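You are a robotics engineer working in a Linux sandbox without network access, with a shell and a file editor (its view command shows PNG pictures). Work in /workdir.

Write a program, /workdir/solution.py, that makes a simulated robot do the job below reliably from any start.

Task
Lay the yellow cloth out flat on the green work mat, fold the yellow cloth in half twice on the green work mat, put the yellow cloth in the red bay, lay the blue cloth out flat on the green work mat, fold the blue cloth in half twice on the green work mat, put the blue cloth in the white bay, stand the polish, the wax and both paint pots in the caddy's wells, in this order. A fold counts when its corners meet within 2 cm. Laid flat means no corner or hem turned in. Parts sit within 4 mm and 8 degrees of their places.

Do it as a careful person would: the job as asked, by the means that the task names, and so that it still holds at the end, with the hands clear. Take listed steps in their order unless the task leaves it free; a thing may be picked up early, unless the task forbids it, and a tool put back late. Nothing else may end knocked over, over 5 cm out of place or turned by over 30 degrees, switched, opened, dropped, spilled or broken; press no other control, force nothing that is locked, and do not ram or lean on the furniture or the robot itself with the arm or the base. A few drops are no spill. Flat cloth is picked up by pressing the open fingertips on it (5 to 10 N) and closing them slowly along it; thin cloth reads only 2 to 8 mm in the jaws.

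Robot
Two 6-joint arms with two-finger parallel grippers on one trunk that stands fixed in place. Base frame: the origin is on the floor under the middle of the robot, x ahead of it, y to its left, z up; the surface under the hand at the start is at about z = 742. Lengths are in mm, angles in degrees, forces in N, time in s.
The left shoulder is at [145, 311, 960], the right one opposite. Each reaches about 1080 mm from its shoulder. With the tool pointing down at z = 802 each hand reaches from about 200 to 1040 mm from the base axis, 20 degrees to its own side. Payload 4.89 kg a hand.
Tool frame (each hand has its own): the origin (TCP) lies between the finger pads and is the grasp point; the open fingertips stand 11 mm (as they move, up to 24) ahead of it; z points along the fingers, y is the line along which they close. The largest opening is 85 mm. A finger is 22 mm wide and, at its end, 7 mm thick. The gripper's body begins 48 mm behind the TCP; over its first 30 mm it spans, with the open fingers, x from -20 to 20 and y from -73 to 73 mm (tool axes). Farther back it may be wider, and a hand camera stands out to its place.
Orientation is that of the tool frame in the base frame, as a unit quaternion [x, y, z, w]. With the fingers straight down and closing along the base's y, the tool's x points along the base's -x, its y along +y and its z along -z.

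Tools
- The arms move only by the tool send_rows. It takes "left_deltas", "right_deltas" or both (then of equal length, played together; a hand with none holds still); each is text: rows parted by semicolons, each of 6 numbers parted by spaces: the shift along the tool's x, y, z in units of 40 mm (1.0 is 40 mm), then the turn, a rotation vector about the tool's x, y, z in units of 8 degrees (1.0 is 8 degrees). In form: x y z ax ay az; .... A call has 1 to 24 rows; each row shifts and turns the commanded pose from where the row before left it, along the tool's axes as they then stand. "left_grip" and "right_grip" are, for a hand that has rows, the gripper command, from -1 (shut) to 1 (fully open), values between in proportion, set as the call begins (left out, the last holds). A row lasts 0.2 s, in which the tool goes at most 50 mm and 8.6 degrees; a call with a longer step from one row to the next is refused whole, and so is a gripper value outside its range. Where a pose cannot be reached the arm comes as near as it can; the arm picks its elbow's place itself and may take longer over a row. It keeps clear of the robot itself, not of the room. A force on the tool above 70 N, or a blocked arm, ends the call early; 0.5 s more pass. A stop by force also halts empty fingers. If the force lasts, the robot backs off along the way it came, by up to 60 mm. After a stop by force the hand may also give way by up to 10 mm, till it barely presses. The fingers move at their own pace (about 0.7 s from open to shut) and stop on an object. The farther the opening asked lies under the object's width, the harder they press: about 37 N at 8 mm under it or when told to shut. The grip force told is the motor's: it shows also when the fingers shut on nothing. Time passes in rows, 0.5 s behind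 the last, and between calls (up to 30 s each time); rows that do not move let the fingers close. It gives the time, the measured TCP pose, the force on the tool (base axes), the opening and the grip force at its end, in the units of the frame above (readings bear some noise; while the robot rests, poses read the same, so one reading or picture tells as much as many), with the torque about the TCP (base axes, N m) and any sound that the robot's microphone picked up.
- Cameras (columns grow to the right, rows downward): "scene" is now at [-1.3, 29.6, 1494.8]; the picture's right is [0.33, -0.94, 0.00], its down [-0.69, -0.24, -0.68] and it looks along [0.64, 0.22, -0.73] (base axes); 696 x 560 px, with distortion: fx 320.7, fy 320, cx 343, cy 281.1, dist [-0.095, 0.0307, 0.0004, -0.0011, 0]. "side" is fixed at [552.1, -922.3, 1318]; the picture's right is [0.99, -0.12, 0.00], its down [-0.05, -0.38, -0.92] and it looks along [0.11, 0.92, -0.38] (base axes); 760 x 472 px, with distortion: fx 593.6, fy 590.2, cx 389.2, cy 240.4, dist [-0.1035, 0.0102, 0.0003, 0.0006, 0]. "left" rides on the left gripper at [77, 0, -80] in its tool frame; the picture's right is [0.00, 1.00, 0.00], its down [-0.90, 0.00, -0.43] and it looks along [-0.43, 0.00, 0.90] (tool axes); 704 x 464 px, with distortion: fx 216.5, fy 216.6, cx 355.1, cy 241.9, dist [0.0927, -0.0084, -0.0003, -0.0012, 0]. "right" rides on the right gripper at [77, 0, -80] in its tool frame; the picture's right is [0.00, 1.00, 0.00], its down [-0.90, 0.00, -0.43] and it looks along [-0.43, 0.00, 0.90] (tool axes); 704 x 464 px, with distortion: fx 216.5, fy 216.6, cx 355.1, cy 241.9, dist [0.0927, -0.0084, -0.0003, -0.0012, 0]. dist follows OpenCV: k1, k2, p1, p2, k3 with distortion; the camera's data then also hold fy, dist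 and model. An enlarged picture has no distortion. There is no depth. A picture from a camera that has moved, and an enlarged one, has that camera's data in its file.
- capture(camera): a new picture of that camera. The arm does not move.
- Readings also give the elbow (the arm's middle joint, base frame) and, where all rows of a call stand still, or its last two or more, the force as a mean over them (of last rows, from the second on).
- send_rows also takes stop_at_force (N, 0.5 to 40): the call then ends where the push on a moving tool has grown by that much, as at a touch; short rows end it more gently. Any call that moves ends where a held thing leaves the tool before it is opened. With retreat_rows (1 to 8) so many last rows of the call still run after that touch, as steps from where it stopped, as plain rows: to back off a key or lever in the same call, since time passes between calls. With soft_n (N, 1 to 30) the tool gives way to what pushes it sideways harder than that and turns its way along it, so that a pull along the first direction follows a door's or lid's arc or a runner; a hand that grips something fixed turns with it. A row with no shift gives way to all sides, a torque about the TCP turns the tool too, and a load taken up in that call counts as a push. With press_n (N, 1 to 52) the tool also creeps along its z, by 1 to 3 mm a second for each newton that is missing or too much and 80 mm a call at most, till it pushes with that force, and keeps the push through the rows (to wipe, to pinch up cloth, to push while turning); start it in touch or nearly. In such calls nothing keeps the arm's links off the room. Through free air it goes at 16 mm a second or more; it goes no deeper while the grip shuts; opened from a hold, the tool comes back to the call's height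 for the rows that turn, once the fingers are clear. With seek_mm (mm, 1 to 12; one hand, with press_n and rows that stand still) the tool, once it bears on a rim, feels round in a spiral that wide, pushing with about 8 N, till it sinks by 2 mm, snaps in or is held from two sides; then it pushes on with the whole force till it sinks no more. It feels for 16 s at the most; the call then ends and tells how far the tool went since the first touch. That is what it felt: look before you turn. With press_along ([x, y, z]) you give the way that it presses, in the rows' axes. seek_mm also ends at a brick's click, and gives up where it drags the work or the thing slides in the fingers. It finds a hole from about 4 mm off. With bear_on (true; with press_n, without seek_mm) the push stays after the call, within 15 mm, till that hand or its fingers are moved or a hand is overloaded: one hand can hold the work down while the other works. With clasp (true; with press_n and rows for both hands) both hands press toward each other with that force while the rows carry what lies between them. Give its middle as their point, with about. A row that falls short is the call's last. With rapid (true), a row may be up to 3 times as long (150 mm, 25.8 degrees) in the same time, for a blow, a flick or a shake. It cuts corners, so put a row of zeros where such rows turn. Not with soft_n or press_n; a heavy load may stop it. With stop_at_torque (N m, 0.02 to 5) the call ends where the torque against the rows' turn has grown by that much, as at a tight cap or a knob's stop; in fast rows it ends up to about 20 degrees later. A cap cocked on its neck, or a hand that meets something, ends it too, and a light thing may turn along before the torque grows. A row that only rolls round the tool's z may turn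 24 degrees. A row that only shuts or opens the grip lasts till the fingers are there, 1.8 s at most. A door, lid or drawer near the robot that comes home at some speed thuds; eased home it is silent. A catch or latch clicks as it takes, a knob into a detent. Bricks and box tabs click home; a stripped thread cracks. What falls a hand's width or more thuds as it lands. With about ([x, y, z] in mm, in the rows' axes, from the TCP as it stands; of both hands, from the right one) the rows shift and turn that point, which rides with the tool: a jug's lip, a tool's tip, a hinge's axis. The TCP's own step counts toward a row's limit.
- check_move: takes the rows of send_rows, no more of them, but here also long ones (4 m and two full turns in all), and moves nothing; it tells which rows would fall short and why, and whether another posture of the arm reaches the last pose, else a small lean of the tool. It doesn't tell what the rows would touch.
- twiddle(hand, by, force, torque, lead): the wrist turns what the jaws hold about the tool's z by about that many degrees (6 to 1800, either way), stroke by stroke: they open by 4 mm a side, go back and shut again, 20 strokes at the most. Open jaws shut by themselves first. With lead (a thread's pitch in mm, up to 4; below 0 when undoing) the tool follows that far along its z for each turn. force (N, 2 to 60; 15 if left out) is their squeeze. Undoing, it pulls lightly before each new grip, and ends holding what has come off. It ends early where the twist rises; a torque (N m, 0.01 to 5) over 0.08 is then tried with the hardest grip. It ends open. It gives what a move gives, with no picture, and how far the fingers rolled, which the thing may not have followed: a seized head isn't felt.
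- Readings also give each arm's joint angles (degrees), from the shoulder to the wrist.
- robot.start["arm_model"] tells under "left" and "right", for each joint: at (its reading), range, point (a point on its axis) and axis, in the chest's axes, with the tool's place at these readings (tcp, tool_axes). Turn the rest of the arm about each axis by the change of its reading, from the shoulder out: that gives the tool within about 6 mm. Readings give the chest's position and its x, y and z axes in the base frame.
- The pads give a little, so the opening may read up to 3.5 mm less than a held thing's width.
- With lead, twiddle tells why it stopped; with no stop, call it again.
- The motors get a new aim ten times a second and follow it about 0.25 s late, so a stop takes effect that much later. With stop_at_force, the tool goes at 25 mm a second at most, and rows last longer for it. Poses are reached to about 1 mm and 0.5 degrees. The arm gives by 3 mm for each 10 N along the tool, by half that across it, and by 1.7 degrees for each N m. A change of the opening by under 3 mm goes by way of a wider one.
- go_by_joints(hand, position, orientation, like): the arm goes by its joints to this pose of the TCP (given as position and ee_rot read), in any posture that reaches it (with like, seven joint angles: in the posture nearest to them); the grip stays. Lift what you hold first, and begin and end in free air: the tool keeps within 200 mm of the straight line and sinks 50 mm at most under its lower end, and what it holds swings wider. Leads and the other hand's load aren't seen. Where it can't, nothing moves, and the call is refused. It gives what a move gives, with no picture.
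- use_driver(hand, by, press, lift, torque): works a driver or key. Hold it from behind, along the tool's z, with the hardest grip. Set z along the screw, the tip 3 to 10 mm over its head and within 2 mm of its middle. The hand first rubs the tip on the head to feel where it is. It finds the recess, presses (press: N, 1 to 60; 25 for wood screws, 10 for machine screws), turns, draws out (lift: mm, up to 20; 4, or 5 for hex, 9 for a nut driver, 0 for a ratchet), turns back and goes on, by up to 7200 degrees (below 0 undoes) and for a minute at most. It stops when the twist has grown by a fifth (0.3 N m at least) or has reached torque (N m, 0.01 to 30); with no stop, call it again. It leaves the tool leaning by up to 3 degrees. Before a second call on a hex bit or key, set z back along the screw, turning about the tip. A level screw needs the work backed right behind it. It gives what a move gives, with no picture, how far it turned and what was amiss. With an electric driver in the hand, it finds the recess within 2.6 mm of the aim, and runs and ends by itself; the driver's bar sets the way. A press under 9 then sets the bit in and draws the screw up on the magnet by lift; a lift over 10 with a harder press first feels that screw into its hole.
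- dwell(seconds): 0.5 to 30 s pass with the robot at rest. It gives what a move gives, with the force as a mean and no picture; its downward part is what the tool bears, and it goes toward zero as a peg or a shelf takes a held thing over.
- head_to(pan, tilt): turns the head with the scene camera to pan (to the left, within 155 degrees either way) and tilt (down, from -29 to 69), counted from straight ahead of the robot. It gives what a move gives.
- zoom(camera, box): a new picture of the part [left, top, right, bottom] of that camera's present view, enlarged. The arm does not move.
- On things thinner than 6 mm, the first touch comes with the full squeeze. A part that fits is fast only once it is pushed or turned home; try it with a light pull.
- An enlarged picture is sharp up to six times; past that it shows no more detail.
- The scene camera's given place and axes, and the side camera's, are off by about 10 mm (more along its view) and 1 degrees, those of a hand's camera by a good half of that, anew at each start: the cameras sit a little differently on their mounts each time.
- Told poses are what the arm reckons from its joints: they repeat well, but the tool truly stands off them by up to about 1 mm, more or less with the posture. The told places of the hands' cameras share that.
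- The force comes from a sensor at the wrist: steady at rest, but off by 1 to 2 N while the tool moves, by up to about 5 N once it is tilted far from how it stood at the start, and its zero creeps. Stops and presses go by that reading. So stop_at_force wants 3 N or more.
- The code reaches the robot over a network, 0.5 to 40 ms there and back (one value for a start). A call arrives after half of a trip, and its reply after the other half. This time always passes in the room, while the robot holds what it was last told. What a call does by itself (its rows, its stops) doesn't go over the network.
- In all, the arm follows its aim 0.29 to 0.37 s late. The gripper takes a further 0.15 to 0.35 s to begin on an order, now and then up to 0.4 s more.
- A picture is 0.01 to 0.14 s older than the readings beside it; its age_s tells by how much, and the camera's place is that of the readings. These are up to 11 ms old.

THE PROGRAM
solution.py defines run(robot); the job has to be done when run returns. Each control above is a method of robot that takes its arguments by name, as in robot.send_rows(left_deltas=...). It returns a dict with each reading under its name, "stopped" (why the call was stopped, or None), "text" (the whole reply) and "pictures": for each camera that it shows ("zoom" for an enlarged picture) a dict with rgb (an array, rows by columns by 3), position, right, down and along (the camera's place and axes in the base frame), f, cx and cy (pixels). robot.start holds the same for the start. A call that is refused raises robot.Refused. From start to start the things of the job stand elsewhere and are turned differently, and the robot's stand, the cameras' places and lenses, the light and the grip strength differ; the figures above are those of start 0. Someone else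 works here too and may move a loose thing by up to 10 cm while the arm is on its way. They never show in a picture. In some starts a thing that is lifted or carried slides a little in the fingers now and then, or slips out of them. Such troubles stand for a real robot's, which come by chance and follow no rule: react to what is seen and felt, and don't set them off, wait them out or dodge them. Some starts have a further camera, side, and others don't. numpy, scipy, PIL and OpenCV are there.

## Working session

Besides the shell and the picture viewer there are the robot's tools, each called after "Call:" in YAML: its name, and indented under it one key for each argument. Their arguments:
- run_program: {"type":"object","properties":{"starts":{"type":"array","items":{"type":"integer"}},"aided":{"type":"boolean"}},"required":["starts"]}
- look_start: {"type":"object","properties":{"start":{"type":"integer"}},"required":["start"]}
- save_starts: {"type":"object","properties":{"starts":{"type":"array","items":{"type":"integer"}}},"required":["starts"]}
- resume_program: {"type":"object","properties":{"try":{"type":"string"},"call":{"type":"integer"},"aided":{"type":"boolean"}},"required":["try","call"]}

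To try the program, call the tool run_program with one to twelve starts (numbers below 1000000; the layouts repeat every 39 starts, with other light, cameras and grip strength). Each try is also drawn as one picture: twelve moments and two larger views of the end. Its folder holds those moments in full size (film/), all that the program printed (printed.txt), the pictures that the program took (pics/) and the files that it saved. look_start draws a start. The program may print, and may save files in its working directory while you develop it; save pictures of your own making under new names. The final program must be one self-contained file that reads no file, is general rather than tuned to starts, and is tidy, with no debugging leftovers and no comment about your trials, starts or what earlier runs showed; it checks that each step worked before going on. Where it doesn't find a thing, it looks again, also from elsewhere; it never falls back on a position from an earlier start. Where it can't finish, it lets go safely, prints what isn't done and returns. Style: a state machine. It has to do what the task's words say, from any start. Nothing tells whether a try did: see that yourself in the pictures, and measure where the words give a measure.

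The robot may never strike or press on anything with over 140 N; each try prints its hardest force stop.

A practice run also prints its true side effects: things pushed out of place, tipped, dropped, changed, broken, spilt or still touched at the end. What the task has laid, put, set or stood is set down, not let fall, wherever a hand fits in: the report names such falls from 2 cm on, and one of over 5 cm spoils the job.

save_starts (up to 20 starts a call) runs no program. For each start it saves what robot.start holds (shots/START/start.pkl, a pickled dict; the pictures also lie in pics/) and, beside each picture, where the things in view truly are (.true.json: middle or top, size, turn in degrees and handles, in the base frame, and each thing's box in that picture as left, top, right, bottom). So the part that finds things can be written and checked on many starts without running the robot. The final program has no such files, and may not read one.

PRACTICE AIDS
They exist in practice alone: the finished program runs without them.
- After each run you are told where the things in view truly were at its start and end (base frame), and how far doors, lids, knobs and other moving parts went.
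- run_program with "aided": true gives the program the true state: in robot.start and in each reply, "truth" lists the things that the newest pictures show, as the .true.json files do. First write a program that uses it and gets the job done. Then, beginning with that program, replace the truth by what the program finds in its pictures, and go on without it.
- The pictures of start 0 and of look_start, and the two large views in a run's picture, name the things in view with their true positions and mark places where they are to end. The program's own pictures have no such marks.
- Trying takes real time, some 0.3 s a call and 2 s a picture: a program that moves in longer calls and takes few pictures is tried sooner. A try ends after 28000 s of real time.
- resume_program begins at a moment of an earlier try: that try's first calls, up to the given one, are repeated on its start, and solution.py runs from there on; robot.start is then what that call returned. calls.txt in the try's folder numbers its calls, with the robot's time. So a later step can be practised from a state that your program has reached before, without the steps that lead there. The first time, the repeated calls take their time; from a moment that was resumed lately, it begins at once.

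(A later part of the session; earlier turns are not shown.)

```bash
cd /workdir && cat src/b_survey.py src/c_things.py src/d_outline.py; cat dev/log.sh; echo "TMAX=1100" > /tmp/opt.py; dev/mk.sh dev/main.py /tmp/opt.py
```

```text
# ---------------------------------------------------------------- colours

HUES = {"red": (-18, 18, 0.45), "yellow": (38, 80, 0.5), "green": (100, 168, 0.14),
        "teal": (165, 200, 0.3), "blue": (184, 228, 0.34)}       # from, to, least saturation
MAT_COLOUR = np.array([0.74, 1.0, 0.86])


def colour_mask(rgb, colour, strictness=1.0):
    hue, saturation, value = cv2.split(cv2.cvtColor(rgb.astype(np.float32), cv2.COLOR_RGB2HSV))
    low, high, least = HUES[colour]
    return ((hue - low) % 360 < high - low) & (saturation > least * strictness) & (value > 25)


def balanced(rgb):
    """The picture without its colour cast, judged by the mat."""
    mat = rgb[colour_mask(rgb, "green")]
    if len(mat) < 2000:
        return rgb.astype(np.float32)
    seen = np.median(mat, axis=0)
    return (rgb * (MAT_COLOUR * seen[1] / seen)).astype(np.float32)


def grid(centre, half, pitch):
    """Plane points round a centre: rows go along x, columns along y."""
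    half = np.broadcast_to(half, 2)
    axes = [c + pitch * np.arange(-int(h / pitch), int(h / pitch) + 1) for c, h in zip(centre, half)]
    return np.stack(np.meshgrid(*axes, indexing="ij"), axis=-1)


def largest_patch(mask):
    count, labels, stats, _ = cv2.connectedComponentsWithStats(mask.astype(np.uint8))
    return labels == 1 + stats[1:, cv2.CC_STAT_AREA].argmax() if count > 1 else labels > 0


def peak(profiles):
    """Each row's highest value and its place, to a fraction of a sample."""
    at = np.clip(profiles.argmax(axis=1), 1, profiles.shape[1] - 2)
    a, b, c = (profiles[np.arange(len(profiles)), at + k] for k in (-1, 0, 1))
    return b, at + np.clip((c - a) / 2 / np.maximum(2 * b - a - c, 1e-9), -1, 1)


# ---------------------------------------------------------------- the mat

class Frame:
    """The place and turn of something that lies on the table."""

    def __init__(self, centre, yaw=0.0):
        self.centre, self.yaw = np.array(centre, float), float(yaw)

    def at(self, offsets):
        return self.centre + turned(offsets, self.yaw)

    def offsets(self, points):
        return turned(np.asarray(points, float) - self.centre, -self.yaw)


def find_mat(view):
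    """The mat's rough place, from a picture of the whole table."""
    pitch = 5.0
    points = grid([700, 100], [650, 900], pitch)
    top = view.sample(at_height(points, 0))
    found = (colour_mask(top, "green") | colour_mask(top, "red")).astype(np.float32)
    cover = cv2.blur(found, tuple((2 * MAT_HALF[::-1] / pitch).astype(int)),
                     borderType=cv2.BORDER_CONSTANT)
    if cover.max() < 0.4:
        return None
    return Frame(points[cover > 0.99 * cover.max()].mean(axis=0))


def mat_edge_pixels(view, mat, reach):
    """Pixels on the mat's edges, each with its edge's outward normal in the mat's frame."""
    steps = np.linspace(-reach - 8, reach + 8, int(2 * reach + 17))
    pixels, normals = [], []
    for normal in np.array([[1.0, 0], [-1, 0], [0, 1]]):
        along = np.linspace(-0.96, 0.96, 60)[:, None] * across(normal)
        lines = ((normal + along) * MAT_HALF)[:, None] + steps[:, None] * normal
        points = at_height(mat.at(lines), 0)
        rgb = view.sample(points).astype(np.float32)
        green = cv2.GaussianBlur(rgb[..., 1] - (rgb[..., 0] + rgb[..., 2]) / 2, (9, 1), 1.5)
        at = np.clip(peak(-np.gradient(green, axis=1))[1], 7, len(steps) - 8)
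        rows, inner, outer = np.arange(len(at)), at.astype(int) - 6, at.astype(int) + 7
        is_mat, shown = colour_mask(rgb, "green"), view.shows(points)
        good = (is_mat[rows, inner] & ~is_mat[rows, outer] & shown[rows, inner] & shown[rows, outer]
                & (np.abs(steps[0] + at) < reach))
        edge = lines[:, 0] + at[:, None] * normal
        pixels.append(view.pixels(at_height(mat.at(edge[good]), 0)))
        normals.append(np.tile(normal, (good.sum(), 1)))
    return np.concatenate(pixels), np.concatenate(normals)


def calibrate(pictures, mat):
    """Fits the hand camera's mount and the mat's frame to the mat's edges in several pictures.

    Returns both, and the share of the edge points that agree with them.
    """
    fit = np.r_[np.zeros(6), mat.centre, mat.yaw]
    for reach in (60, 25, 8, 5):
        edges = [mat_edge_pixels(View(p, fit[:6]), Frame(fit[6:8], fit[8]), reach) for p in pictures]

        def misses(x):
            frame = Frame(x[6:8], x[8])
            gaps = [((frame.offsets(View(p, x[:6]).ground(pixels)) - normals * MAT_HALF)
                     * normals).sum(axis=1) for p, (pixels, normals) in zip(pictures, edges)]
            return np.concatenate(gaps + [x[:3] / 4, x[3:6] / 0.5])

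        fit = least_squares(misses, fit, loss="soft_l1" if reach > 10 else "cauchy",
                            f_scale=reach / 10).x
    agreeing = np.abs(misses(fit)) < 1.5
    return fit[:6], Frame(fit[6:8], fit[8]), agreeing.sum() / max(len(agreeing), 200)


# ---------------------------------------------------------------- the caddy and its supplies

Kind = namedtuple("Kind", "name radius height lid grip band band_height")
POLISH = Kind("polish", 16.5, 88.0, 9.7, 30.0, "blue", 35.0)
WAX = Kind("wax", 22.0, 36.0, 22.0, 20.0, "green", 14.0)
POT = Kind("paint pot", 12.5, 40.0, 11.4, 20.0, "teal", 24.0)

CADDY_OFFSET = np.array([13.0, -192.0])         # where it usually stands in the mat's frame
CADDY_HALF = np.array([202.0, 88.0])
CADDY_TOP, CADDY_FLOOR = 20.0, 4.0
BAYS = {"yellow": np.array([-114.0, 0.0]), "blue": np.array([114.0, 0.0])}
BAY_HALF = 83.0
WELLS = ((POLISH, 58.5), (WAX, -56.3), (POT, -13.8), (POT, 19.1))


def ring_score(image, radius):
    """For each pixel, how well the image's edges follow a circle round it (1 at best)."""
    level = np.log(cv2.GaussianBlur(image.astype(np.float32), (0, 0), 0.8) + 20)
    slope = cv2.Sobel(level, -1, 1, 0) + 1j * cv2.Sobel(level, -1, 0, 1)
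    field = (slope ** 2).sum(axis=-1) / ((np.abs(slope) ** 2).sum(axis=-1) + 0.25)
    span = np.arange(-int(radius) - 3, int(radius) + 4)
    spot = span + 1j * span[:, None]
    ring = np.exp(-0.5 * (np.abs(spot) - radius) ** 2)
    kernel = ring / ring.sum() * np.exp(2j * np.angle(spot))
    return sum(cv2.filter2D(part(field).astype(np.float32), -1, part(kernel).astype(np.float32))
               for part in (np.real, np.imag))


def disc_mean(values, radius):
    disc = cv2.getStructuringElement(cv2.MORPH_ELLIPSE, (2 * int(radius) + 1,) * 2)
    return cv2.filter2D(values.astype(np.float32), -1, disc / disc.sum())


def supply_score(view, kind, points, pitch):
    """How well the picture fits such a thing standing at each point, and where it can tell."""
    tops = at_height(points, kind.height)
    top = view.sample(tops)
    _, saturation, value = cv2.split(cv2.cvtColor(top.astype(np.float32), cv2.COLOR_RGB2HSV))
    if kind.name == POLISH.name:
        lid_like = value < 55
    else:
        lid_like = (saturation < 0.3) & ~colour_mask(top, "green") & (value > 50)
    score = np.maximum(ring_score(top, kind.lid / pitch), 0) * disc_mean(lid_like, 0.85 * kind.lid / pitch)
    toward = view.place[:2] - points
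    distance = np.linalg.norm(toward, axis=-1, keepdims=True) + 1e-6
    side = view.sample(at_height(points + kind.radius * toward / distance, kind.band_height))
    banded = disc_mean(colour_mask(side, kind.band), 2 / pitch)
    aslant = np.clip(((distance[..., 0] - kind.radius) / (view.place[2] - MAT_Z) - 0.12) / 0.15, 0, 1)
    score *= 1 - 0.55 * aslant * (1 - np.minimum(2 * banded, 1))
    return score, disc_mean(view.shows(tops), kind.lid / pitch + 2) > 0.99


def summit(score, points, pitch):
    """The place of a score's highest hill."""
    near = np.linalg.norm(points - points.reshape(-1, 2)[score.argmax()], axis=-1) < 4 * pitch
    weight = np.maximum(score - 0.8 * score.max(), 0) * near
    return (points * weight[..., None]).sum(axis=(0, 1)) / weight.sum()


def find_supply(views, kind, centre, half, pitch, taken=()):
    """Where near the centre a thing of that kind stands, outside the taken (place, radius) discs."""
    points = grid(centre, np.add(half, kind.lid + 5), pitch)
    scores, shown = map(np.array, zip(*(supply_score(v, kind, points, pitch) for v in views)))
    score = (scores * shown).sum(axis=0) / np.maximum(shown.sum(axis=0), min(len(views), 2))
    for place, radius in taken:
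        score[np.linalg.norm(points - place, axis=-1) < radius + 0.6 * kind.radius] = 0
    return summit(score, points, pitch) if score.max() > 0.25 else None


def find_well(view, kind, near, half):
    """The mouth of the empty well for that kind."""
    pitch = 0.5
    points = grid(near, half + kind.radius + 5, pitch)
    score = ring_score(view.sample(at_height(points, CADDY_TOP - 1)), (kind.radius + 1) / pitch)
    score[np.linalg.norm(points - near, axis=-1) > half] = 0
    return summit(score, points, pitch) if score.max() > 0.2 else None


def caddy_by_wells(view, near):
    """The frame of the caddy by its two large wells, while they are empty."""
    wells = [find_well(view, kind, near.at([0, y]), 15) for kind, y in WELLS[:2]]
    if wells[0] is None or wells[1] is None:
        return None
    yaw = bearing(wells[0] - wells[1]) - 90
    caddy = Frame(wells[0] - turned([0, WELLS[0][1]], yaw), yaw)
    return caddy if norm(caddy.at([0, WELLS[1][1]]) - wells[1]) < 4 else None


def find_caddy(view, near):
    """The frame of the caddy: roughly by the red bay, then by the wells."""
    points = grid(near.at(BAYS["yellow"]), 220, 2.0)
    red = colour_mask(view.sample(at_height(points, CADDY_TOP / 2)), "red")
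    red = cv2.morphologyEx(red.astype(np.uint8), cv2.MORPH_OPEN, np.ones((3, 3))) > 0
    bay = largest_patch(disc_mean(red, 25) > 0.01) & red
    if bay.sum() < 300:
        return caddy_by_wells(view, near)
    centre, _, angle = cv2.minAreaRect(points[bay].astype(np.float32))
    yaw = near.yaw + wrap(angle - near.yaw, 90)
    return caddy_by_wells(view, Frame(centre - turned(BAYS["yellow"], yaw), yaw)) or caddy_by_wells(view, near)


# ---------------------------------------------------------------- a cloth's outline

SIDE = 250.0
Vertex = namedtuple("Vertex", "index place inward angle corner")


def ramp(value, zero, one):
    return float(np.clip((value - zero) / (one - zero), 0, 1))


def cloth_rim(view, colour, centre, half, caddy, height=2.0):
    """The rim of the largest patch of that colour: anticlockwise, a point to each mm."""
    points = grid(centre, half, 1.0)
    top = cv2.GaussianBlur(view.sample(at_height(points, height), balanced(view.rgb)), (0, 0), 0.8)
    over_caddy = (np.abs(caddy.offsets(points)) < CADDY_HALF + 12).all(axis=-1)
    mask = colour_mask(top, colour, np.where(over_caddy, 1.0, 0.55)).astype(np.uint8)
    mask = cv2.morphologyEx(cv2.medianBlur(mask, 3), cv2.MORPH_CLOSE, np.ones((3, 3)))
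    mask = largest_patch(mask)
    if mask.sum() < 3000:
        return None
    contour = cv2.findContours(mask.astype(np.uint8), cv2.RETR_EXTERNAL, cv2.CHAIN_APPROX_NONE)[0][0]
    rim = gaussian_filter1d(points[contour[:, 0, 1], contour[:, 0, 0]], 1.0, axis=0, mode="wrap")
    if cv2.contourArea(rim.astype(np.float32), oriented=True) < 0:
        rim = rim[::-1]
    run = np.r_[0, np.cumsum(np.linalg.norm(np.diff(rim, axis=0), axis=1))]
    return np.column_stack([np.interp(np.arange(run[-1]), run, column) for column in rim.T])


def unevenness(view, frame, half):
    """The contrast of the strongest hem or crease that crosses a rectangle."""
    top = view.sample(at_height(frame.at(grid([0, 0], half, 0.5)), 8)).astype(np.float32)
    level = np.log(top.sum(axis=-1) + 10)
    return float(np.percentile(np.abs(cv2.GaussianBlur(level, (0, 0), 1.2) - cv2.GaussianBlur(level, (0, 0), 4)), 99.3))


class Outline:
    """What a cloth's rim, seen from above, tells about how it lies."""

    def __init__(self, rim):
        self.rim = rim
        self.contour = rim.astype(np.float32)
        self.open = cv2.contourArea(self.contour) / SIDE ** 2
        centre, size, angle = cv2.minAreaRect(self.contour)
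        self.frame = Frame(centre, wrap(angle, 90))
        self.half = np.abs(self.frame.offsets(rim)).max(axis=0)
        self.vertices = self._vertices()
        self.corners = self._corners()
        self.sides = np.linalg.norm(np.roll(self.corners, -1, axis=0) - self.corners, axis=1)
        self.gaps = np.array([max(-self.depth(corner), 0) for corner in self.corners])

    def _chords(self, near, far):
        def ahead(by):
            return np.roll(self.rim, -by, axis=0) @ [1, 1j]
        return ahead(-near) - ahead(-far), ahead(far) - ahead(near)

    def _turning(self, near, far):
        before, after = self._chords(near, far)
        return np.angle(after / before, deg=True)

    def _vertices(self):
        """The rim's points, each with how much it looks like one of the cloth's own corners."""
        turning, fine, wide = self._turning(0, 12), self._turning(1, 7), self._turning(4, 24)
        before, after = self._chords(3, 20)
        vertices = []
        for i in np.flatnonzero((turning > 24) & (turning == maximum_filter1d(turning, 29, mode="wrap"))):
            inward = 1j * (before[i] / abs(before[i]) + after[i] / abs(after[i]))
            corner = ramp(fine[i], 50, 75) * ramp(wide[i], 55, 78) * (0.4 + 0.6 * ramp(wide[i], 135, 108))
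            vertices.append(Vertex(i, self.rim[i], unit([inward.real, inward.imag]), 180 - wide[i], corner))
        return vertices

    def depth(self, point):
        """How far inside the rim a point lies."""
        return cv2.pointPolygonTest(self.contour, (float(point[0]), float(point[1])), True)

    def waviness(self, a, b):
        """How far the rim between two vertices strays from the straight line, on its straighter side."""
        gaps = np.roll(gap_to_segment(self.rim, a.place, b.place), -a.index)
        return min(part.max() for part in np.split(gaps, [(b.index - a.index) % len(gaps)]))

    def gap(self, point):
        return float(np.linalg.norm(self.rim - point, axis=1).min())

    def crossing(self, point, direction):
        """The rim's point next to a point, on the line through it in that direction."""
        offsets = np.abs(turned(self.rim - point, -bearing(direction)))
        return self.rim[(offsets @ [1, 8]).argmin()]

    def _corners(self):
        """Where the hems of a four-sided cloth meet or would meet, anticlockwise from the near right."""
        corners = self.frame.at(SQUARE * self.half)
        for corner in corners:
            rim = np.roll(self.rim, -np.linalg.norm(self.rim - corner, axis=1).argmin(), axis=0)
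            skip = int(min(8 + 1.5 * self.gap(corner), len(rim) / 12))
            span = len(rim) // 12
            (a, p), (b, q) = (cv2.fitLine(hem.astype(np.float32), cv2.DIST_L1, 0, 0.01, 0.01).reshape(2, 2)
                              for hem in (rim[skip:skip + span], rim[-skip - span:-skip]))
            if abs(across(a) @ b) > 0.8:
                corner[:] = p + a * ((q - p) @ across(b)) / (a @ across(b))
        return corners
#!/bin/bash
for r in /workdir/runs/$1*; do echo "== $(basename $r)"; sed 's/np.float64(\([^)]*\))/\1/g; s/array(\([^)]*\))/\1/g; s/\. /  /g; s/\.,/,/g; s/\.\]/]/g; s/  */ /g; s/\(\.[0-9][0-9]\)[0-9]*/\1/g' $r/log.txt | grep -E "${2:-.}" | cut -c1-${3:-220}; done
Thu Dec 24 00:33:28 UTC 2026
```

Call:
run_program:
  starts: [4,11,14,15,16,21,26,27,33,35,9,37]
  aided: true

```text
start 4: the program ran to its end; ended at 1104 s after 534 calls; force stops 0; side effects: none; picture: runs/080_start4/film.png
truly, at the start (base frame, mm): yellow cloth middle [486.0, 639.0, 756.0], its own corners [[417.0, 694.0, 741.0], [456.0, 613.0, 741.0], [519.0, 541.0, 741.0], [588.0, 713.0, 742.0]], 33% lying open; green work mat top [540.0, 195.0, 742.0], turned -90.0 degrees; red bay top [439.0, 3.0, 746.0], turned -90.0 degrees; blue cloth middle [702.0, 605.0, 754.0], its own corners [[586.0, 588.0, 742.0], [692.0, 550.0, 750.0], [841.0, 577.0, 741.0], [666.0, 691.0, 742.0]], 37% lying open; white bay top [667.0, 3.0, 746.0], turned -90.0 degrees; polish bottle middle [618.0, 370.0, 786.0], turned 96.0 degrees; wax tin middle [518.0, 246.0, 760.0], turned -49.0 degrees; paint pot middle [489.0, 148.0, 762.0], turned 50.0 degrees; paint pot middle [705.0, 232.0, 762.0], turned 165.0 degrees; polishing caddy middle [553.0, 3.0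, 752.0], turned -90.0 degrees; instruction sheet middle [435.0, -250.0, 750.0], its own corners [[323.0, -187.0, 750.0], [338.0, -335.0, 750.0], [547.0, -313.0, 750.0], [532.0, -166.0, 750.0]], 100% lying open
truly, at the end (base frame, mm): yellow cloth middle [440.0, 7.0, 749.0], its own corners [[498.0, 68.0, 749.0], [497.0, 67.0, 747.0], [500.0, 62.0, 763.0], [497.0, 69.0, 752.0]], 26% lying open; green work mat top [540.0, 195.0, 742.0], turned -90.0 degrees; red bay top [439.0, 3.0, 746.0], turned -90.0 degrees; blue cloth middle [527.0, 266.0, 746.0], its own corners [[422.0, 146.0, 748.0], [628.0, 154.0, 743.0], [659.0, 387.0, 743.0], [421.0, 391.0, 743.0]], 82% lying open; white bay top [667.0, 3.0, 746.0], turned -90.0 degrees; polish bottle middle [816.0, 383.0, 784.0], turned 96.0 degrees; wax tin middle [816.0, 304.0, 758.0], turned -49.0 degrees; paint pot middle [816.0, 145.0, 760.0], turned 49.0 degrees; paint pot middle [816.0, 224.0, 760.0], turned 165.0 degrees; polishing caddy middle [553.0, 3.0, 752.0], turned -90.0 degrees; instruction sheet middle [435.0, -250.0, 750.0], its own corners [[323.0, -187.0, 750.0], [338.0, -335.0, 750.0], [547.0, -313.0, 750.0], [532.0, -166.0, 750.0]], 100% lying open
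truly, parts that move: parts scale tare button slides from 0 (shut) to 2 (open) mm: -0 at the start, -0 to -0 on the way, -0 at the end

start 11: the program ran to its end; ended at 967 s after 476 calls; force stops 0; side effects: none; picture: runs/080_start11/film.png
truly, at the start (base frame, mm): yellow cloth middle [529.0, 625.0, 754.0], its own corners [[444.0, 659.0, 741.0], [507.0, 595.0, 741.0], [586.0, 547.0, 741.0], [615.0, 716.0, 743.0]], 32% lying open; green work mat top [590.0, 195.0, 742.0], turned -90.0 degrees; red bay top [489.0, 3.0, 746.0], turned -90.0 degrees; blue cloth middle [784.0, 588.0, 753.0], its own corners [[690.0, 617.0, 744.0], [747.0, 556.0, 740.0], [910.0, 524.0, 741.0], [777.0, 685.0, 744.0]], 36% lying open; white bay top [717.0, 3.0, 746.0], turned -90.0 degrees; polish bottle middle [805.0, 360.0, 786.0], turned 31.0 degrees; wax tin middle [698.0, 282.0, 760.0], turned 16.0 degrees; paint pot middle [585.0, 196.0, 762.0], turned -77.0 degrees; paint pot middle [735.0, 189.0, 762.0], turned 90.0 degrees; polishing caddy middle [603.0, 3.0, 752.0], turned -90.0 degrees; instruction sheet middle [485.0, -250.0, 750.0], its own corners [[373.0, -187.0, 750.0], [388.0, -335.0, 750.0], [597.0, -313.0, 750.0], [582.0, -165.0, 750.0]], 100% lying open
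truly, at the end (base frame, mm): yellow cloth middle [487.0, 5.0, 750.0], its own corners [[544.0, 70.0, 751.0], [547.0, 63.0, 752.0], [545.0, 64.0, 747.0], [546.0, 63.0, 754.0]], 25% lying open; green work mat top [590.0, 195.0, 742.0], turned -90.0 degrees; red bay top [489.0, 3.0, 746.0], turned -90.0 degrees; blue cloth middle [718.0, 8.0, 749.0], its own corners [[780.0, 68.0, 748.0], [776.0, 69.0, 747.0], [782.0, 68.0, 749.0], [778.0, 71.0, 748.0]], 26% lying open; white bay top [717.0, 3.0, 746.0], turned -90.0 degrees; polish bottle middle [602.0, 64.0, 790.0], turned 166.0 degrees; wax tin middle [602.0, -53.0, 764.0], turned 151.0 degrees; paint pot middle [602.0, -10.0, 766.0], turned 43.0 degrees; paint pot middle [602.0, 23.0, 766.0], turned 180.0 degrees; instruction sheet middle [485.0, -250.0, 750.0], its own corners [[373.0, -187.0, 750.0], [388.0, -335.0, 750.0], [597.0, -313.0, 750.0], [582.0, -165.0, 750.0]], 100% lying open; polishing caddy middle [603.0, 3.0, 752.0], turned -90.0 degrees; parts scale tare button middle [679.0, -405.0, 769.0], slid to -0.0 (shut 0.0, open 2.0); parts scale middle [765.0, -350.0, 759.0], turned -90.0 degrees
truly, parts that move: parts scale tare button slides from 0 (shut) to 2 (open) mm: -0 at the start, -0 to -0 on the way, -0 at the end; desk lamp switch slides from 0 (shut) to 2 (open) mm: -0 at the start, -0 to -0 on the way, -0 at the end
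Done.

start 14: the program ran to its end; ended at 1112 s after 540 calls; force stops 0; side effects: none; picture: runs/080_start14/film.png
truly, at the start (base frame, mm): yellow cloth middle [387.0, 692.0, 759.0], its own corners [[304.0, 724.0, 748.0], [363.0, 685.0, 741.0], [440.0, 623.0, 741.0], [482.0, 731.0, 743.0]], 23% lying open; green work mat top [490.0, 295.0, 742.0], turned -90.0 degrees; red bay top [389.0, 103.0, 746.0], turned -90.0 degrees; blue cloth middle [632.0, 688.0, 753.0], its own corners [[505.0, 650.0, 743.0], [587.0, 634.0, 741.0], [748.0, 650.0, 741.0], [639.0, 763.0, 740.0]], 38% lying open; white bay top [617.0, 103.0, 746.0], turned -90.0 degrees; polish bottle middle [615.0, 387.0, 786.0], turned -105.0 degrees; wax tin middle [693.0, 338.0, 760.0], turned -69.0 degrees; paint pot middle [551.0, 322.0, 762.0], turned -85.0 degrees; paint pot middle [601.0, 457.0, 762.0], turned 50.0 degrees; polishing caddy middle [503.0, 103.0, 752.0], turned -90.0 degrees; instruction sheet middle [385.0, -150.0, 750.0], its own corners [[273.0, -87.0, 750.0], [288.0, -235.0, 750.0], [497.0, -213.0, 750.0], [482.0, -65.0, 750.0]], 100% lying open; parts scale middle [665.0, -250.0, 759.0], turned -90.0 degrees; desk lamp middle [846.0, -125.0, 978.0], turned -78.0 degrees; parts scale tare button middle [579.0, -305.0, 769.0], slid to -0.0 (shut 0.0, open 2.0)
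truly, at the end (base frame, mm): yellow cloth middle [512.0, 467.0, 745.0], its own corners [[353.0, 429.0, 743.0], [493.0, 629.0, 748.0], [684.0, 485.0, 743.0], [508.0, 299.0, 743.0]], 88% lying open; green work mat top [490.0, 295.0, 742.0], turned -90.0 degrees; red bay top [389.0, 103.0, 746.0], turned -90.0 degrees; blue cloth middle [633.0, 688.0, 753.0], its own corners [[514.0, 624.0, 741.0], [587.0, 634.0, 741.0], [749.0, 649.0, 741.0], [639.0, 764.0, 740.0]], 38% lying open; white bay top [617.0, 103.0, 746.0], turned -90.0 degrees; polish bottle middle [765.0, 486.0, 784.0], turned -105.0 degrees; wax tin middle [765.0, 326.0, 758.0], turned -69.0 degrees; paint pot middle [766.0, 246.0, 760.0], turned -85.0 degrees; paint pot middle [766.0, 406.0, 760.0], turned 57.0 degrees; polishing caddy middle [503.0, 103.0, 752.0], turned -90.0 degrees
truly, parts that move: parts scale tare button slides from 0 (shut) to 2 (open) mm: -0 at the start, -0 to -0 on the way, -0 at the end

start 15: the program ran to its end; ended at 1146 s after 516 calls; force stops 0; side effects: none; picture: runs/080_start15/film.png
truly, at the start (base frame, mm): yellow cloth middle [449.0, 553.0, 755.0], its own corners [[381.0, 620.0, 741.0], [416.0, 543.0, 741.0], [477.0, 458.0, 741.0], [565.0, 586.0, 747.0]], 31% lying open; green work mat top [540.0, 145.0, 742.0], turned -90.0 degrees; red bay top [439.0, -47.0, 746.0], turned -90.0 degrees; blue cloth middle [661.0, 549.0, 755.0], its own corners [[557.0, 558.0, 741.0], [649.0, 536.0, 740.0], [804.0, 510.0, 741.0], [627.0, 639.0, 741.0]], 37% lying open; white bay top [667.0, -47.0, 746.0], turned -90.0 degrees; polish bottle middle [702.0, 213.0, 786.0], turned -83.0 degrees; wax tin middle [746.0, 332.0, 760.0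], turned 0.0 degrees; paint pot middle [608.0, 398.0, 762.0], turned 85.0 degrees; paint pot middle [586.0, 250.0, 762.0], turned -79.0 degrees; polishing caddy middle [553.0, -47.0, 752.0], turned -90.0 degrees; instruction sheet middle [435.0, -300.0, 750.0], its own corners [[323.0, -237.0, 750.0], [338.0, -385.0, 750.0], [547.0, -363.0, 750.0], [532.0, -215.0, 750.0]], 100% lying open
truly, at the end (base frame, mm): yellow cloth middle [514.0, 243.0, 748.0], its own corners [[611.0, 389.0, 743.0], [435.0, 313.0, 764.0], [421.0, 102.0, 759.0], [645.0, 153.0, 744.0]], 86% lying open; green work mat top [540.0, 145.0, 742.0], turned -90.0 degrees; red bay top [439.0, -47.0, 746.0], turned -90.0 degrees; blue cloth middle [512.0, 123.0, 749.0], its own corners [[629.0, 145.0, 765.0], [476.0, 158.0, 750.0], [488.0, 130.0, 743.0], [474.0, 90.0, 742.0]], 32% lying open; white bay top [667.0, -47.0, 746.0], turned -90.0 degrees; polish bottle middle [815.0, 175.0, 784.0], turned -83.0 degrees; wax tin middle [814.0, 335.0, 758.0], turned 1.0 degrees; paint pot middle [815.0, 255.0, 760.0], turned 85.0 degrees; paint pot middle [816.0, 95.0, 760.0], turned -79.0 degrees; polishing caddy middle [553.0, -47.0, 752.0], turned -90.0 degrees; instruction sheet middle [435.0, -300.0, 750.0], its own corners [[323.0, -237.0, 750.0], [338.0, -385.0, 750.0], [547.0, -363.0, 750.0], [532.0, -215.0, 750.0]], 100% lying open
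truly, parts that move: parts scale tare button slides from 0 (shut) to 2 (open) mm: -0 at the start, -0 to -0 on the way, -0 at the end

start 16: the program ran to its end; ended at 1101 s after 512 calls; force stops 0; side effects: none; picture: runs/080_start16/film.png
truly, at the start (base frame, mm): yellow cloth middle [427.0, 522.0, 759.0], its own corners [[343.0, 544.0, 750.0], [405.0, 500.0, 741.0], [499.0, 453.0, 741.0], [421.0, 514.0, 777.0]], 21% lying open; green work mat top [490.0, 95.0, 742.0], turned -90.0 degrees; red bay top [389.0, -97.0, 746.0], turned -90.0 degrees; blue cloth middle [652.0, 477.0, 756.0], its own corners [[571.0, 535.0, 741.0], [609.0, 459.0, 741.0], [750.0, 385.0, 741.0], [668.0, 538.0, 741.0]], 35% lying open; white bay top [617.0, -97.0, 746.0], turned -90.0 degrees; polish bottle middle [562.0, 169.0, 786.0], turned 115.0 degrees; wax tin middle [630.0, 199.0, 760.0], turned 123.0 degrees; paint pot middle [593.0, 327.0, 762.0], turned -128.0 degrees; paint pot middle [485.0, 66.0, 762.0], turned 156.0 degrees; polishing caddy middle [503.0, -97.0, 752.0], turned -90.0 degrees
truly, at the end (base frame, mm): yellow cloth middle [570.0, 173.0, 745.0], its own corners [[691.0, 297.0, 743.0], [444.0, 295.0, 743.0], [450.0, 47.0, 743.0], [677.0, 51.0, 743.0]], 89% lying open; green work mat top [490.0, 95.0, 742.0], turned -90.0 degrees; red bay top [389.0, -97.0, 746.0], turned -90.0 degrees; blue cloth middle [652.0, 477.0, 756.0], its own corners [[571.0, 535.0, 741.0], [609.0, 459.0, 741.0], [750.0, 385.0, 741.0], [668.0, 538.0, 741.0]], 35% lying open; white bay top [617.0, -97.0, 746.0], turned -90.0 degrees; polish bottle middle [766.0, 206.0, 784.0], turned 115.0 degrees; wax tin middle [766.0, 125.0, 758.0],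 turned 123.0 degrees; paint pot middle [766.0, 285.0, 760.0], turned -128.0 degrees; paint pot middle [767.0, 45.0, 760.0], turned 155.0 degrees; polishing caddy middle [503.0, -97.0, 752.0], turned -90.0 degrees
truly, parts that move: parts scale tare button slides from 0 (shut) to 2 (open) mm: -0 at the start, -0 to -0 on the way, -0 at the end

start 21: the program ran to its end; ended at 1121 s after 506 calls; force stops 0; side effects: none; picture: runs/080_start21/film.png
truly, at the start (base frame, mm): yellow cloth middle [598.0, 636.0, 758.0], its own corners [[533.0, 714.0, 741.0], [551.0, 621.0, 741.0], [613.0, 543.0, 741.0], [603.0, 634.0, 774.0]], 30% lying open; green work mat top [690.0, 195.0, 742.0], turned -90.0 degrees; red bay top [589.0, 3.0, 746.0], turned -90.0 degrees; blue cloth middle [814.0, 589.0, 755.0], its own corners [[709.0, 631.0, 752.0], [783.0, 570.0, 741.0], [905.0, 505.0, 741.0], [839.0, 686.0, 742.0]], 33% lying open; white bay top [817.0, 3.0, 746.0], turned -90.0 degrees; polish bottle middle [814.0, 379.0, 786.0], turned -165.0 degrees; wax tin middle [726.0, 274.0, 760.0], turned -60.0 degrees; paint pot middle [792.0, 245.0, 762.0], turned 72.0 degrees; paint pot middle [707.0, 459.0, 762.0], turned -8.0 degrees; polishing caddy middle [703.0, 3.0, 752.0], turned -90.0 degrees; instruction sheet middle [585.0, -250.0, 750.0], its own corners [[473.0, -188.0, 750.0], [488.0, -335.0, 750.0], [697.0, -313.0, 750.0], [682.0, -166.0, 750.0]], 100% lying open
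truly, at the end (base frame, mm): yellow cloth middle [694.0, 275.0, 747.0], its own corners [[749.0, 400.0, 743.0], [608.0, 401.0, 743.0], [619.0, 146.0, 743.0], [748.0, 152.0, 743.0]], 68% lying open; green work mat top [690.0, 195.0, 742.0], turned -90.0 degrees; red bay top [589.0, 3.0, 746.0], turned -90.0 degrees; blue cloth middle [814.0, 589.0, 755.0], its own corners [[709.0, 631.0, 752.0], [783.0, 570.0, 741.0], [905.0, 505.0, 741.0], [839.0, 686.0, 742.0]], 33% lying open; white bay top [817.0, 3.0, 746.0], turned -90.0 degrees; polish bottle middle [965.0, 385.0, 784.0], turned -165.0 degrees; wax tin middle [965.0, 307.0, 758.0], turned -60.0 degrees; paint pot middle [966.0, 227.0, 760.0], turned 72.0 degrees; paint pot middle [966.0, 147.0, 760.0], turned -8.0 degrees; polishing caddy middle [703.0, 3.0, 752.0], turned -90.0 degrees
truly, parts that move: parts scale tare button slides from 0 (shut) to 2 (open) mm: -0 at the start, -0 to -0 on the way, -0 at the end; desk lamp switch slides from 0 (shut) to 2 (open) mm: -0 at the start, -0 to -0 on the way, -0 at the end

start 26: the program ran to its end; ended at 1116 s after 538 calls; force stops 0; side effects: none; picture: runs/080_start26/film.png
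truly, at the start (base frame, mm): yellow cloth middle [430.0, 735.0, 756.0], its own corners [[339.0, 760.0, 755.0], [407.0, 722.0, 741.0], [487.0, 661.0, 741.0], [526.0, 792.0, 742.0]], 27% lying open; green work mat top [490.0, 295.0, 742.0], turned -90.0 degrees; red bay top [389.0, 103.0, 746.0], turned -90.0 degrees; blue cloth middle [656.0, 683.0, 754.0], its own corners [[552.0, 688.0, 749.0], [632.0, 646.0, 741.0], [756.0, 627.0, 741.0], [635.0, 776.0, 742.0]], 33% lying open; white bay top [617.0, 103.0, 746.0], turned -90.0 degrees; polish bottle middle [534.0, 528.0, 786.0], turned -145.0 degrees; wax tin middle [652.0, 345.0, 760.0], turned 89.0 degrees; paint pot middle [528.0, 273.0, 762.0], turned -122.0 degrees; paint pot middle [578.0, 462.0, 762.0], turned -6.0 degrees; polishing caddy middle [503.0, 103.0, 752.0], turned -90.0 degrees; instruction sheet middle [385.0, -150.0, 750.0], its own corners [[273.0, -87.0, 750.0], [288.0, -235.0, 750.0], [497.0, -213.0, 750.0], [482.0, -65.0, 750.0]], 100% lying open; parts scale middle [665.0, -250.0, 759.0], turned -90.0 degrees; desk lamp middle [846.0, -125.0, 978.0], turned -78.0 degrees; parts scale tare button middle [579.0, -305.0, 769.0], slid to -0.0 (shut 0.0, open 2.0)
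truly, at the end (base frame, mm): yellow cloth middle [518.0, 500.0, 746.0], its own corners [[410.0, 631.0, 741.0], [381.0, 414.0, 743.0], [614.0, 359.0, 751.0], [624.0, 584.0, 748.0]], 83% lying open; green work mat top [490.0, 295.0, 742.0], turned -90.0 degrees; red bay top [389.0, 103.0, 746.0], turned -90.0 degrees; blue cloth middle [656.0, 683.0, 754.0], its own corners [[552.0, 688.0, 749.0], [632.0, 646.0, 741.0], [756.0, 627.0, 741.0], [635.0, 776.0, 742.0]], 33% lying open; white bay top [617.0, 103.0, 746.0], turned -90.0 degrees; polish bottle middle [765.0, 486.0, 784.0], turned -145.0 degrees; wax tin middle [766.0, 325.0, 758.0], turned 90.0 degrees; paint pot middle [767.0, 245.0, 760.0], turned -122.0 degrees; paint pot middle [766.0, 405.0, 760.0], turned -6.0 degrees; polishing caddy middle [503.0, 103.0, 752.0], turned -90.0 degrees
truly, parts that move: parts scale tare button slides from 0 (shut) to 2 (open) mm: -0 at the start, -0 to -0 on the way, -0 at the end

start 27: the program ran to its end; ended at 1116 s after 536 calls; force stops 1, the hardest at 70 N; side effects: none; picture: runs/080_start27/film.png
truly, at the start (base frame, mm): yellow cloth middle [394.0, 599.0, 757.0], its own corners [[315.0, 648.0, 749.0], [364.0, 587.0, 741.0], [438.0, 505.0, 741.0], [396.0, 592.0, 774.0]], 24% lying open; green work mat top [490.0, 195.0, 742.0], turned -90.0 degrees; red bay top [389.0, 3.0, 746.0], turned -90.0 degrees; blue cloth middle [614.0, 607.0, 753.0], its own corners [[520.0, 640.0, 751.0], [585.0, 576.0, 740.0], [752.0, 554.0, 741.0], [615.0, 672.0, 740.0]], 37% lying open; white bay top [617.0, 3.0, 746.0], turned -90.0 degrees; polish bottle middle [648.0, 235.0, 786.0], turned 80.0 degrees; wax tin middle [512.0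, 278.0, 760.0], turned -93.0 degrees; paint pot middle [627.0, 427.0, 762.0], turned -50.0 degrees; paint pot middle [609.0, 302.0, 762.0], turned 109.0 degrees; polishing caddy middle [503.0, 3.0, 752.0], turned -90.0 degrees; instruction sheet middle [385.0, -250.0, 750.0], its own corners [[273.0, -187.0, 750.0], [288.0, -335.0, 750.0], [497.0, -313.0, 750.0], [482.0, -166.0, 750.0]], 100% lying open; desk lamp middle [846.0, -225.0, 978.0], turned -78.0 degrees
truly, at the end (base frame, mm): yellow cloth middle [385.0, 5.0, 750.0], its own corners [[438.0, 69.0, 755.0], [439.0, 66.0, 750.0], [442.0, 64.0, 751.0], [432.0, 79.0, 757.0]], 26% lying open; green work mat top [490.0, 195.0, 742.0], turned -90.0 degrees; red bay top [389.0, 3.0, 746.0], turned -90.0 degrees; blue cloth middle [389.0, 416.0, 755.0], its own corners [[322.0, 469.0, 747.0], [412.0, 471.0, 743.0], [389.0, 437.0, 744.0], [429.0, 420.0, 743.0]], 23% lying open; white bay top [617.0, 3.0, 746.0], turned -90.0 degrees; polish bottle middle [758.0, 227.0, 784.0], turned 78.0 degrees; wax tin middle [762.0, 145.0, 758.0], turned -91.0 degrees; paint pot middle [766.0, 384.0, 760.0], turned -50.0 degrees; paint pot middle [766.0, 305.0, 760.0], turned 109.0 degrees; polishing caddy middle [503.0, 3.0, 752.0], turned -90.0 degrees; instruction sheet middle [385.0, -250.0, 750.0], its own corners [[273.0, -187.0, 750.0], [288.0, -335.0, 750.0], [497.0, -313.0, 750.0], [482.0, -166.0, 750.0]], 100% lying open
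truly, parts that move: parts scale tare button slides from 0 (shut) to 2 (open) mm: -0 at the start, -0 to -0 on the way, -0 at the end

start 33: the program ran to its end; ended at 1120 s after 537 calls; force stops 0; side effects: none; picture: runs/080_start33/film.png
truly, at the start (base frame, mm): yellow cloth middle [525.0, 674.0, 755.0], its own corners [[429.0, 695.0, 742.0], [492.0, 667.0, 741.0], [602.0, 608.0, 741.0], [568.0, 684.0, 764.0]], 29% lying open; green work mat top [640.0, 245.0, 742.0], turned -90.0 degrees; red bay top [539.0, 53.0, 746.0], turned -90.0 degrees; blue cloth middle [822.0, 649.0, 754.0], its own corners [[730.0, 690.0, 741.0], [778.0, 615.0, 741.0], [917.0, 569.0, 741.0], [835.0, 744.0, 742.0]], 33% lying open; white bay top [767.0, 53.0, 746.0], turned -90.0 degrees; polish bottle middle [651.0, 344.0, 786.0], turned -9.0 degrees; wax tin middle [814.0, 198.0, 760.0], turned -68.0 degrees; paint pot middle [630.0, 223.0, 762.0], turned -12.0 degrees; paint pot middle [747.0, 250.0, 762.0], turned 176.0 degrees; polishing caddy middle [653.0, 53.0, 752.0], turned -90.0 degrees; instruction sheet middle [535.0, -200.0, 750.0], its own corners [[423.0, -138.0, 750.0], [438.0, -285.0, 750.0], [647.0, -263.0, 750.0], [632.0, -116.0, 750.0]], 100% lying open
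truly, at the end (base frame, mm): yellow cloth middle [590.0, 424.0, 745.0], its own corners [[697.0, 288.0, 744.0], [459.0, 324.0, 750.0], [501.0, 555.0, 756.0], [710.0, 509.0, 751.0]], 91% lying open; green work mat top [640.0, 245.0, 742.0], turned -90.0 degrees; red bay top [539.0, 53.0, 746.0], turned -90.0 degrees; blue cloth middle [822.0, 649.0, 754.0], its own corners [[730.0, 690.0, 741.0], [778.0, 615.0, 741.0], [917.0, 569.0, 741.0], [835.0, 744.0, 742.0]], 33% lying open; white bay top [767.0, 53.0, 746.0], turned -90.0 degrees; polish bottle middle [916.0, 353.0, 784.0], turned -9.0 degrees; wax tin middle [913.0, 194.0, 758.0], turned -68.0 degrees; paint pot middle [917.0, 434.0, 760.0], turned -13.0 degrees; paint pot middle [916.0, 274.0, 760.0], turned 176.0 degrees; polishing caddy middle [653.0, 53.0, 752.0], turned -90.0 degrees
truly, parts that move: parts scale tare button slides from 0 (shut) to 2 (open) mm: -0 at the start, -0 to -0 on the way, -0 at the end; desk lamp switch slides from 0 (shut) to 2 (open) mm: -0 at the start, -0 to -0 on the way, -0 at the end

start 35: the program ran to its end; ended at 801 s after 401 calls; force stops 0; side effects: none; picture: runs/080_start35/film.png
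truly, at the start (base frame, mm): yellow cloth middle [470.0, 589.0, 756.0], its own corners [[383.0, 622.0, 742.0], [444.0, 574.0, 741.0], [520.0, 506.0, 741.0], [566.0, 655.0, 743.0]], 28% lying open; green work mat top [540.0, 145.0, 742.0], turned -90.0 degrees; red bay top [439.0, -47.0, 746.0], turned -90.0 degrees; blue cloth middle [674.0, 527.0, 755.0], its own corners [[599.0, 567.0, 743.0], [643.0, 494.0, 741.0], [723.0, 464.0, 747.0], [690.0, 614.0, 740.0]], 30% lying open; white bay top [667.0, -47.0, 746.0], turned -90.0 degrees; polish bottle middle [550.0, 298.0, 786.0], turned 52.0 degrees; wax tin middle [602.0, 166.0, 760.0], turned 107.0 degrees; paint pot middle [572.0, 229.0, 762.0], turned -160.0 degrees; paint pot middle [681.0, 149.0, 762.0], turned 32.0 degrees; polishing caddy middle [553.0, -47.0, 752.0], turned -90.0 degrees; instruction sheet middle [435.0, -300.0, 750.0], its own corners [[323.0, -237.0, 750.0], [338.0, -385.0, 750.0], [547.0, -363.0, 750.0], [532.0, -216.0, 750.0]], 100% lying open
truly, at the end (base frame, mm): yellow cloth middle [440.0, -43.0, 750.0], its own corners [[499.0, 19.0, 748.0], [496.0, 17.0, 747.0], [503.0, 17.0, 755.0], [502.0, 18.0, 754.0]], 26% lying open; green work mat top [540.0, 145.0, 742.0], turned -90.0 degrees; red bay top [439.0, -47.0, 746.0], turned -90.0 degrees; blue cloth middle [668.0, -37.0, 750.0], its own corners [[728.0, 35.0, 747.0], [725.0, 16.0, 748.0], [725.0, 21.0, 747.0], [731.0, 18.0, 748.0]], 27% lying open; white bay top [667.0, -47.0, 746.0], turned -90.0 degrees; polish bottle middle [553.0, 12.0, 790.0], turned -174.0 degrees; wax tin middle [553.0, -103.0, 764.0], turned 151.0 degrees; paint pot middle [553.0, -61.0, 766.0], turned -40.0 degrees; paint pot middle [553.0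, -28.0, 766.0], turned 121.0 degrees; instruction sheet middle [435.0, -300.0, 750.0], its own corners [[323.0, -237.0, 750.0], [338.0, -385.0, 750.0], [547.0, -363.0, 750.0], [532.0, -216.0, 750.0]], 100% lying open; parts scale tare button middle [629.0, -455.0, 769.0], slid to -0.0 (shut 0.0, open 2.0); polishing caddy middle [553.0, -47.0, 752.0], turned -90.0 degrees; parts scale middle [715.0, -400.0, 759.0], turned -90.0 degrees; art brush middle [700.0, -542.0, 755.0], turned -1.0 degrees
truly, parts that move: parts scale tare button slides from 0 (shut) to 2 (open) mm: -0 at the start, -0 to -0 on the way, -0 at the end
Done.

start 9: the program ran to its end; ended at 1118 s after 531 calls; force stops 0; side effects: none; picture: runs/080_start9/film.png
truly, at the start (base frame, mm): yellow cloth middle [577.0, 478.0, 757.0], its own corners [[488.0, 483.0, 753.0], [555.0, 456.0, 741.0], [635.0, 413.0, 741.0], [572.0, 491.0, 784.0]], 21% lying open; green work mat top [640.0, 45.0, 742.0], turned -90.0 degrees; red bay top [539.0, -147.0, 746.0], turned -90.0 degrees; blue cloth middle [835.0, 431.0, 754.0], its own corners [[746.0, 468.0, 741.0], [803.0, 400.0, 741.0], [932.0, 356.0, 741.0], [829.0, 525.0, 744.0]], 35% lying open; white bay top [767.0, -147.0, 746.0], turned -90.0 degrees; polish bottle middle [751.0, -18.0, 786.0], turned -68.0 degrees; wax tin middle [745.0, 46.0, 760.0], turned 97.0 degrees; paint pot middle [694.0, 103.0, 762.0], turned 69.0 degrees; paint pot middle [756.0, 197.0, 762.0], turned -164.0 degrees; polishing caddy middle [653.0, -147.0, 752.0], turned -90.0 degrees; instruction sheet middle [535.0, -400.0, 750.0], its own corners [[423.0, -338.0, 750.0], [438.0, -485.0, 750.0], [647.0, -463.0, 750.0], [632.0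, -316.0, 750.0]], 100% lying open
truly, at the end (base frame, mm): yellow cloth middle [536.0, -145.0, 751.0], its own corners [[600.0, -93.0, 751.0], [591.0, -87.0, 747.0], [601.0, -87.0, 747.0], [595.0, -83.0, 751.0]], 25% lying open; green work mat top [640.0, 45.0, 742.0], turned -90.0 degrees; red bay top [539.0, -147.0, 746.0], turned -90.0 degrees; blue cloth middle [571.0, 127.0, 746.0], its own corners [[466.0, 247.0, 743.0], [486.0, 11.0, 748.0], [695.0, 1.0, 743.0], [657.0, 218.0, 742.0]], 83% lying open; white bay top [767.0, -147.0, 746.0], turned -90.0 degrees; polish bottle middle [914.0, -5.0, 784.0], turned -68.0 degrees; wax tin middle [916.0, 75.0, 758.0], turned 97.0 degrees; paint pot middle [915.0, 155.0, 760.0], turned 69.0 degrees; paint pot middle [916.0, 235.0, 760.0], turned -168.0 degrees; polishing caddy middle [653.0, -147.0, 752.0], turned -90.0 degrees; instruction sheet middle [535.0, -400.0, 750.0], its own corners [[423.0, -338.0, 750.0], [438.0, -485.0, 750.0], [647.0, -463.0, 750.0], [632.0, -316.0, 750.0]], 100% lying open
truly, parts that move: parts scale tare button slides from 0 (shut) to 2 (open) mm: -0 at the start, -0 to -0 on the way, -0 at the end; desk lamp switch slides from 0 (shut) to 2 (open) mm: -0 at the start, -0 to -0 on the way, -0 at the end

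start 37: the program ran to its end; ended at 1104 s after 507 calls; force stops 0; side effects: none; picture: runs/080_start37/film.png
truly, at the start (base frame, mm): yellow cloth middle [639.0, 594.0, 757.0], its own corners [[575.0, 661.0, 747.0], [609.0, 599.0, 741.0], [660.0, 501.0, 741.0], [755.0, 628.0, 743.0]], 28% lying open; green work mat top [740.0, 145.0, 742.0], turned -90.0 degrees; red bay top [639.0, -47.0, 746.0], turned -90.0 degrees; blue cloth middle [923.0, 562.0, 753.0], its own corners [[826.0, 562.0, 743.0], [902.0, 516.0, 741.0], [1060.0, 533.0, 741.0], [887.0, 657.0, 742.0]], 37% lying open; white bay top [867.0, -47.0, 746.0], turned -90.0 degrees; polish bottle middle [870.0, 92.0, 786.0], turned -151.0 degrees; wax tin middle [733.0, 246.0, 760.0], turned 44.0 degrees; paint pot middle [937.0, 285.0, 762.0], turned 143.0 degrees; paint pot middle [696.0, 413.0, 762.0], turned 68.0 degrees; polishing caddy middle [753.0, -47.0, 752.0], turned -90.0 degrees; instruction sheet middle [635.0, -300.0, 750.0], its own corners [[523.0, -238.0, 750.0], [538.0, -385.0, 750.0], [747.0, -363.0, 750.0], [732.0, -216.0, 750.0]], 100% lying open
truly, at the end (base frame, mm): yellow cloth middle [744.0, 226.0, 746.0], its own corners [[673.0, 354.0, 743.0], [674.0, 101.0, 743.0], [799.0, 98.0, 744.0], [797.0, 351.0, 743.0]], 70% lying open; green work mat top [740.0, 145.0, 742.0], turned -90.0 degrees; red bay top [638.0, -46.0, 746.0], turned -90.0 degrees; blue cloth middle [923.0, 562.0, 753.0], its own corners [[826.0, 562.0, 743.0], [902.0, 516.0, 741.0], [1060.0, 533.0, 741.0], [887.0, 657.0, 742.0]], 37% lying open; white bay top [866.0, -46.0, 746.0], turned -90.0 degrees; polish bottle middle [1015.0, 253.0, 784.0], turned -151.0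 degrees; wax tin middle [996.0, 174.0, 758.0], turned 44.0 degrees; paint pot middle [1016.0, 334.0, 760.0], turned 143.0 degrees; paint pot middle [966.0, 93.0, 762.0], turned 69.0 degrees; polishing caddy middle [752.0, -46.0, 752.0], turned -90.0 degrees; instruction sheet middle [635.0, -300.0, 750.0], its own corners [[523.0, -238.0, 750.0], [538.0, -385.0, 750.0], [747.0, -363.0, 750.0], [732.0, -216.0, 750.0]], 100% lying open
```

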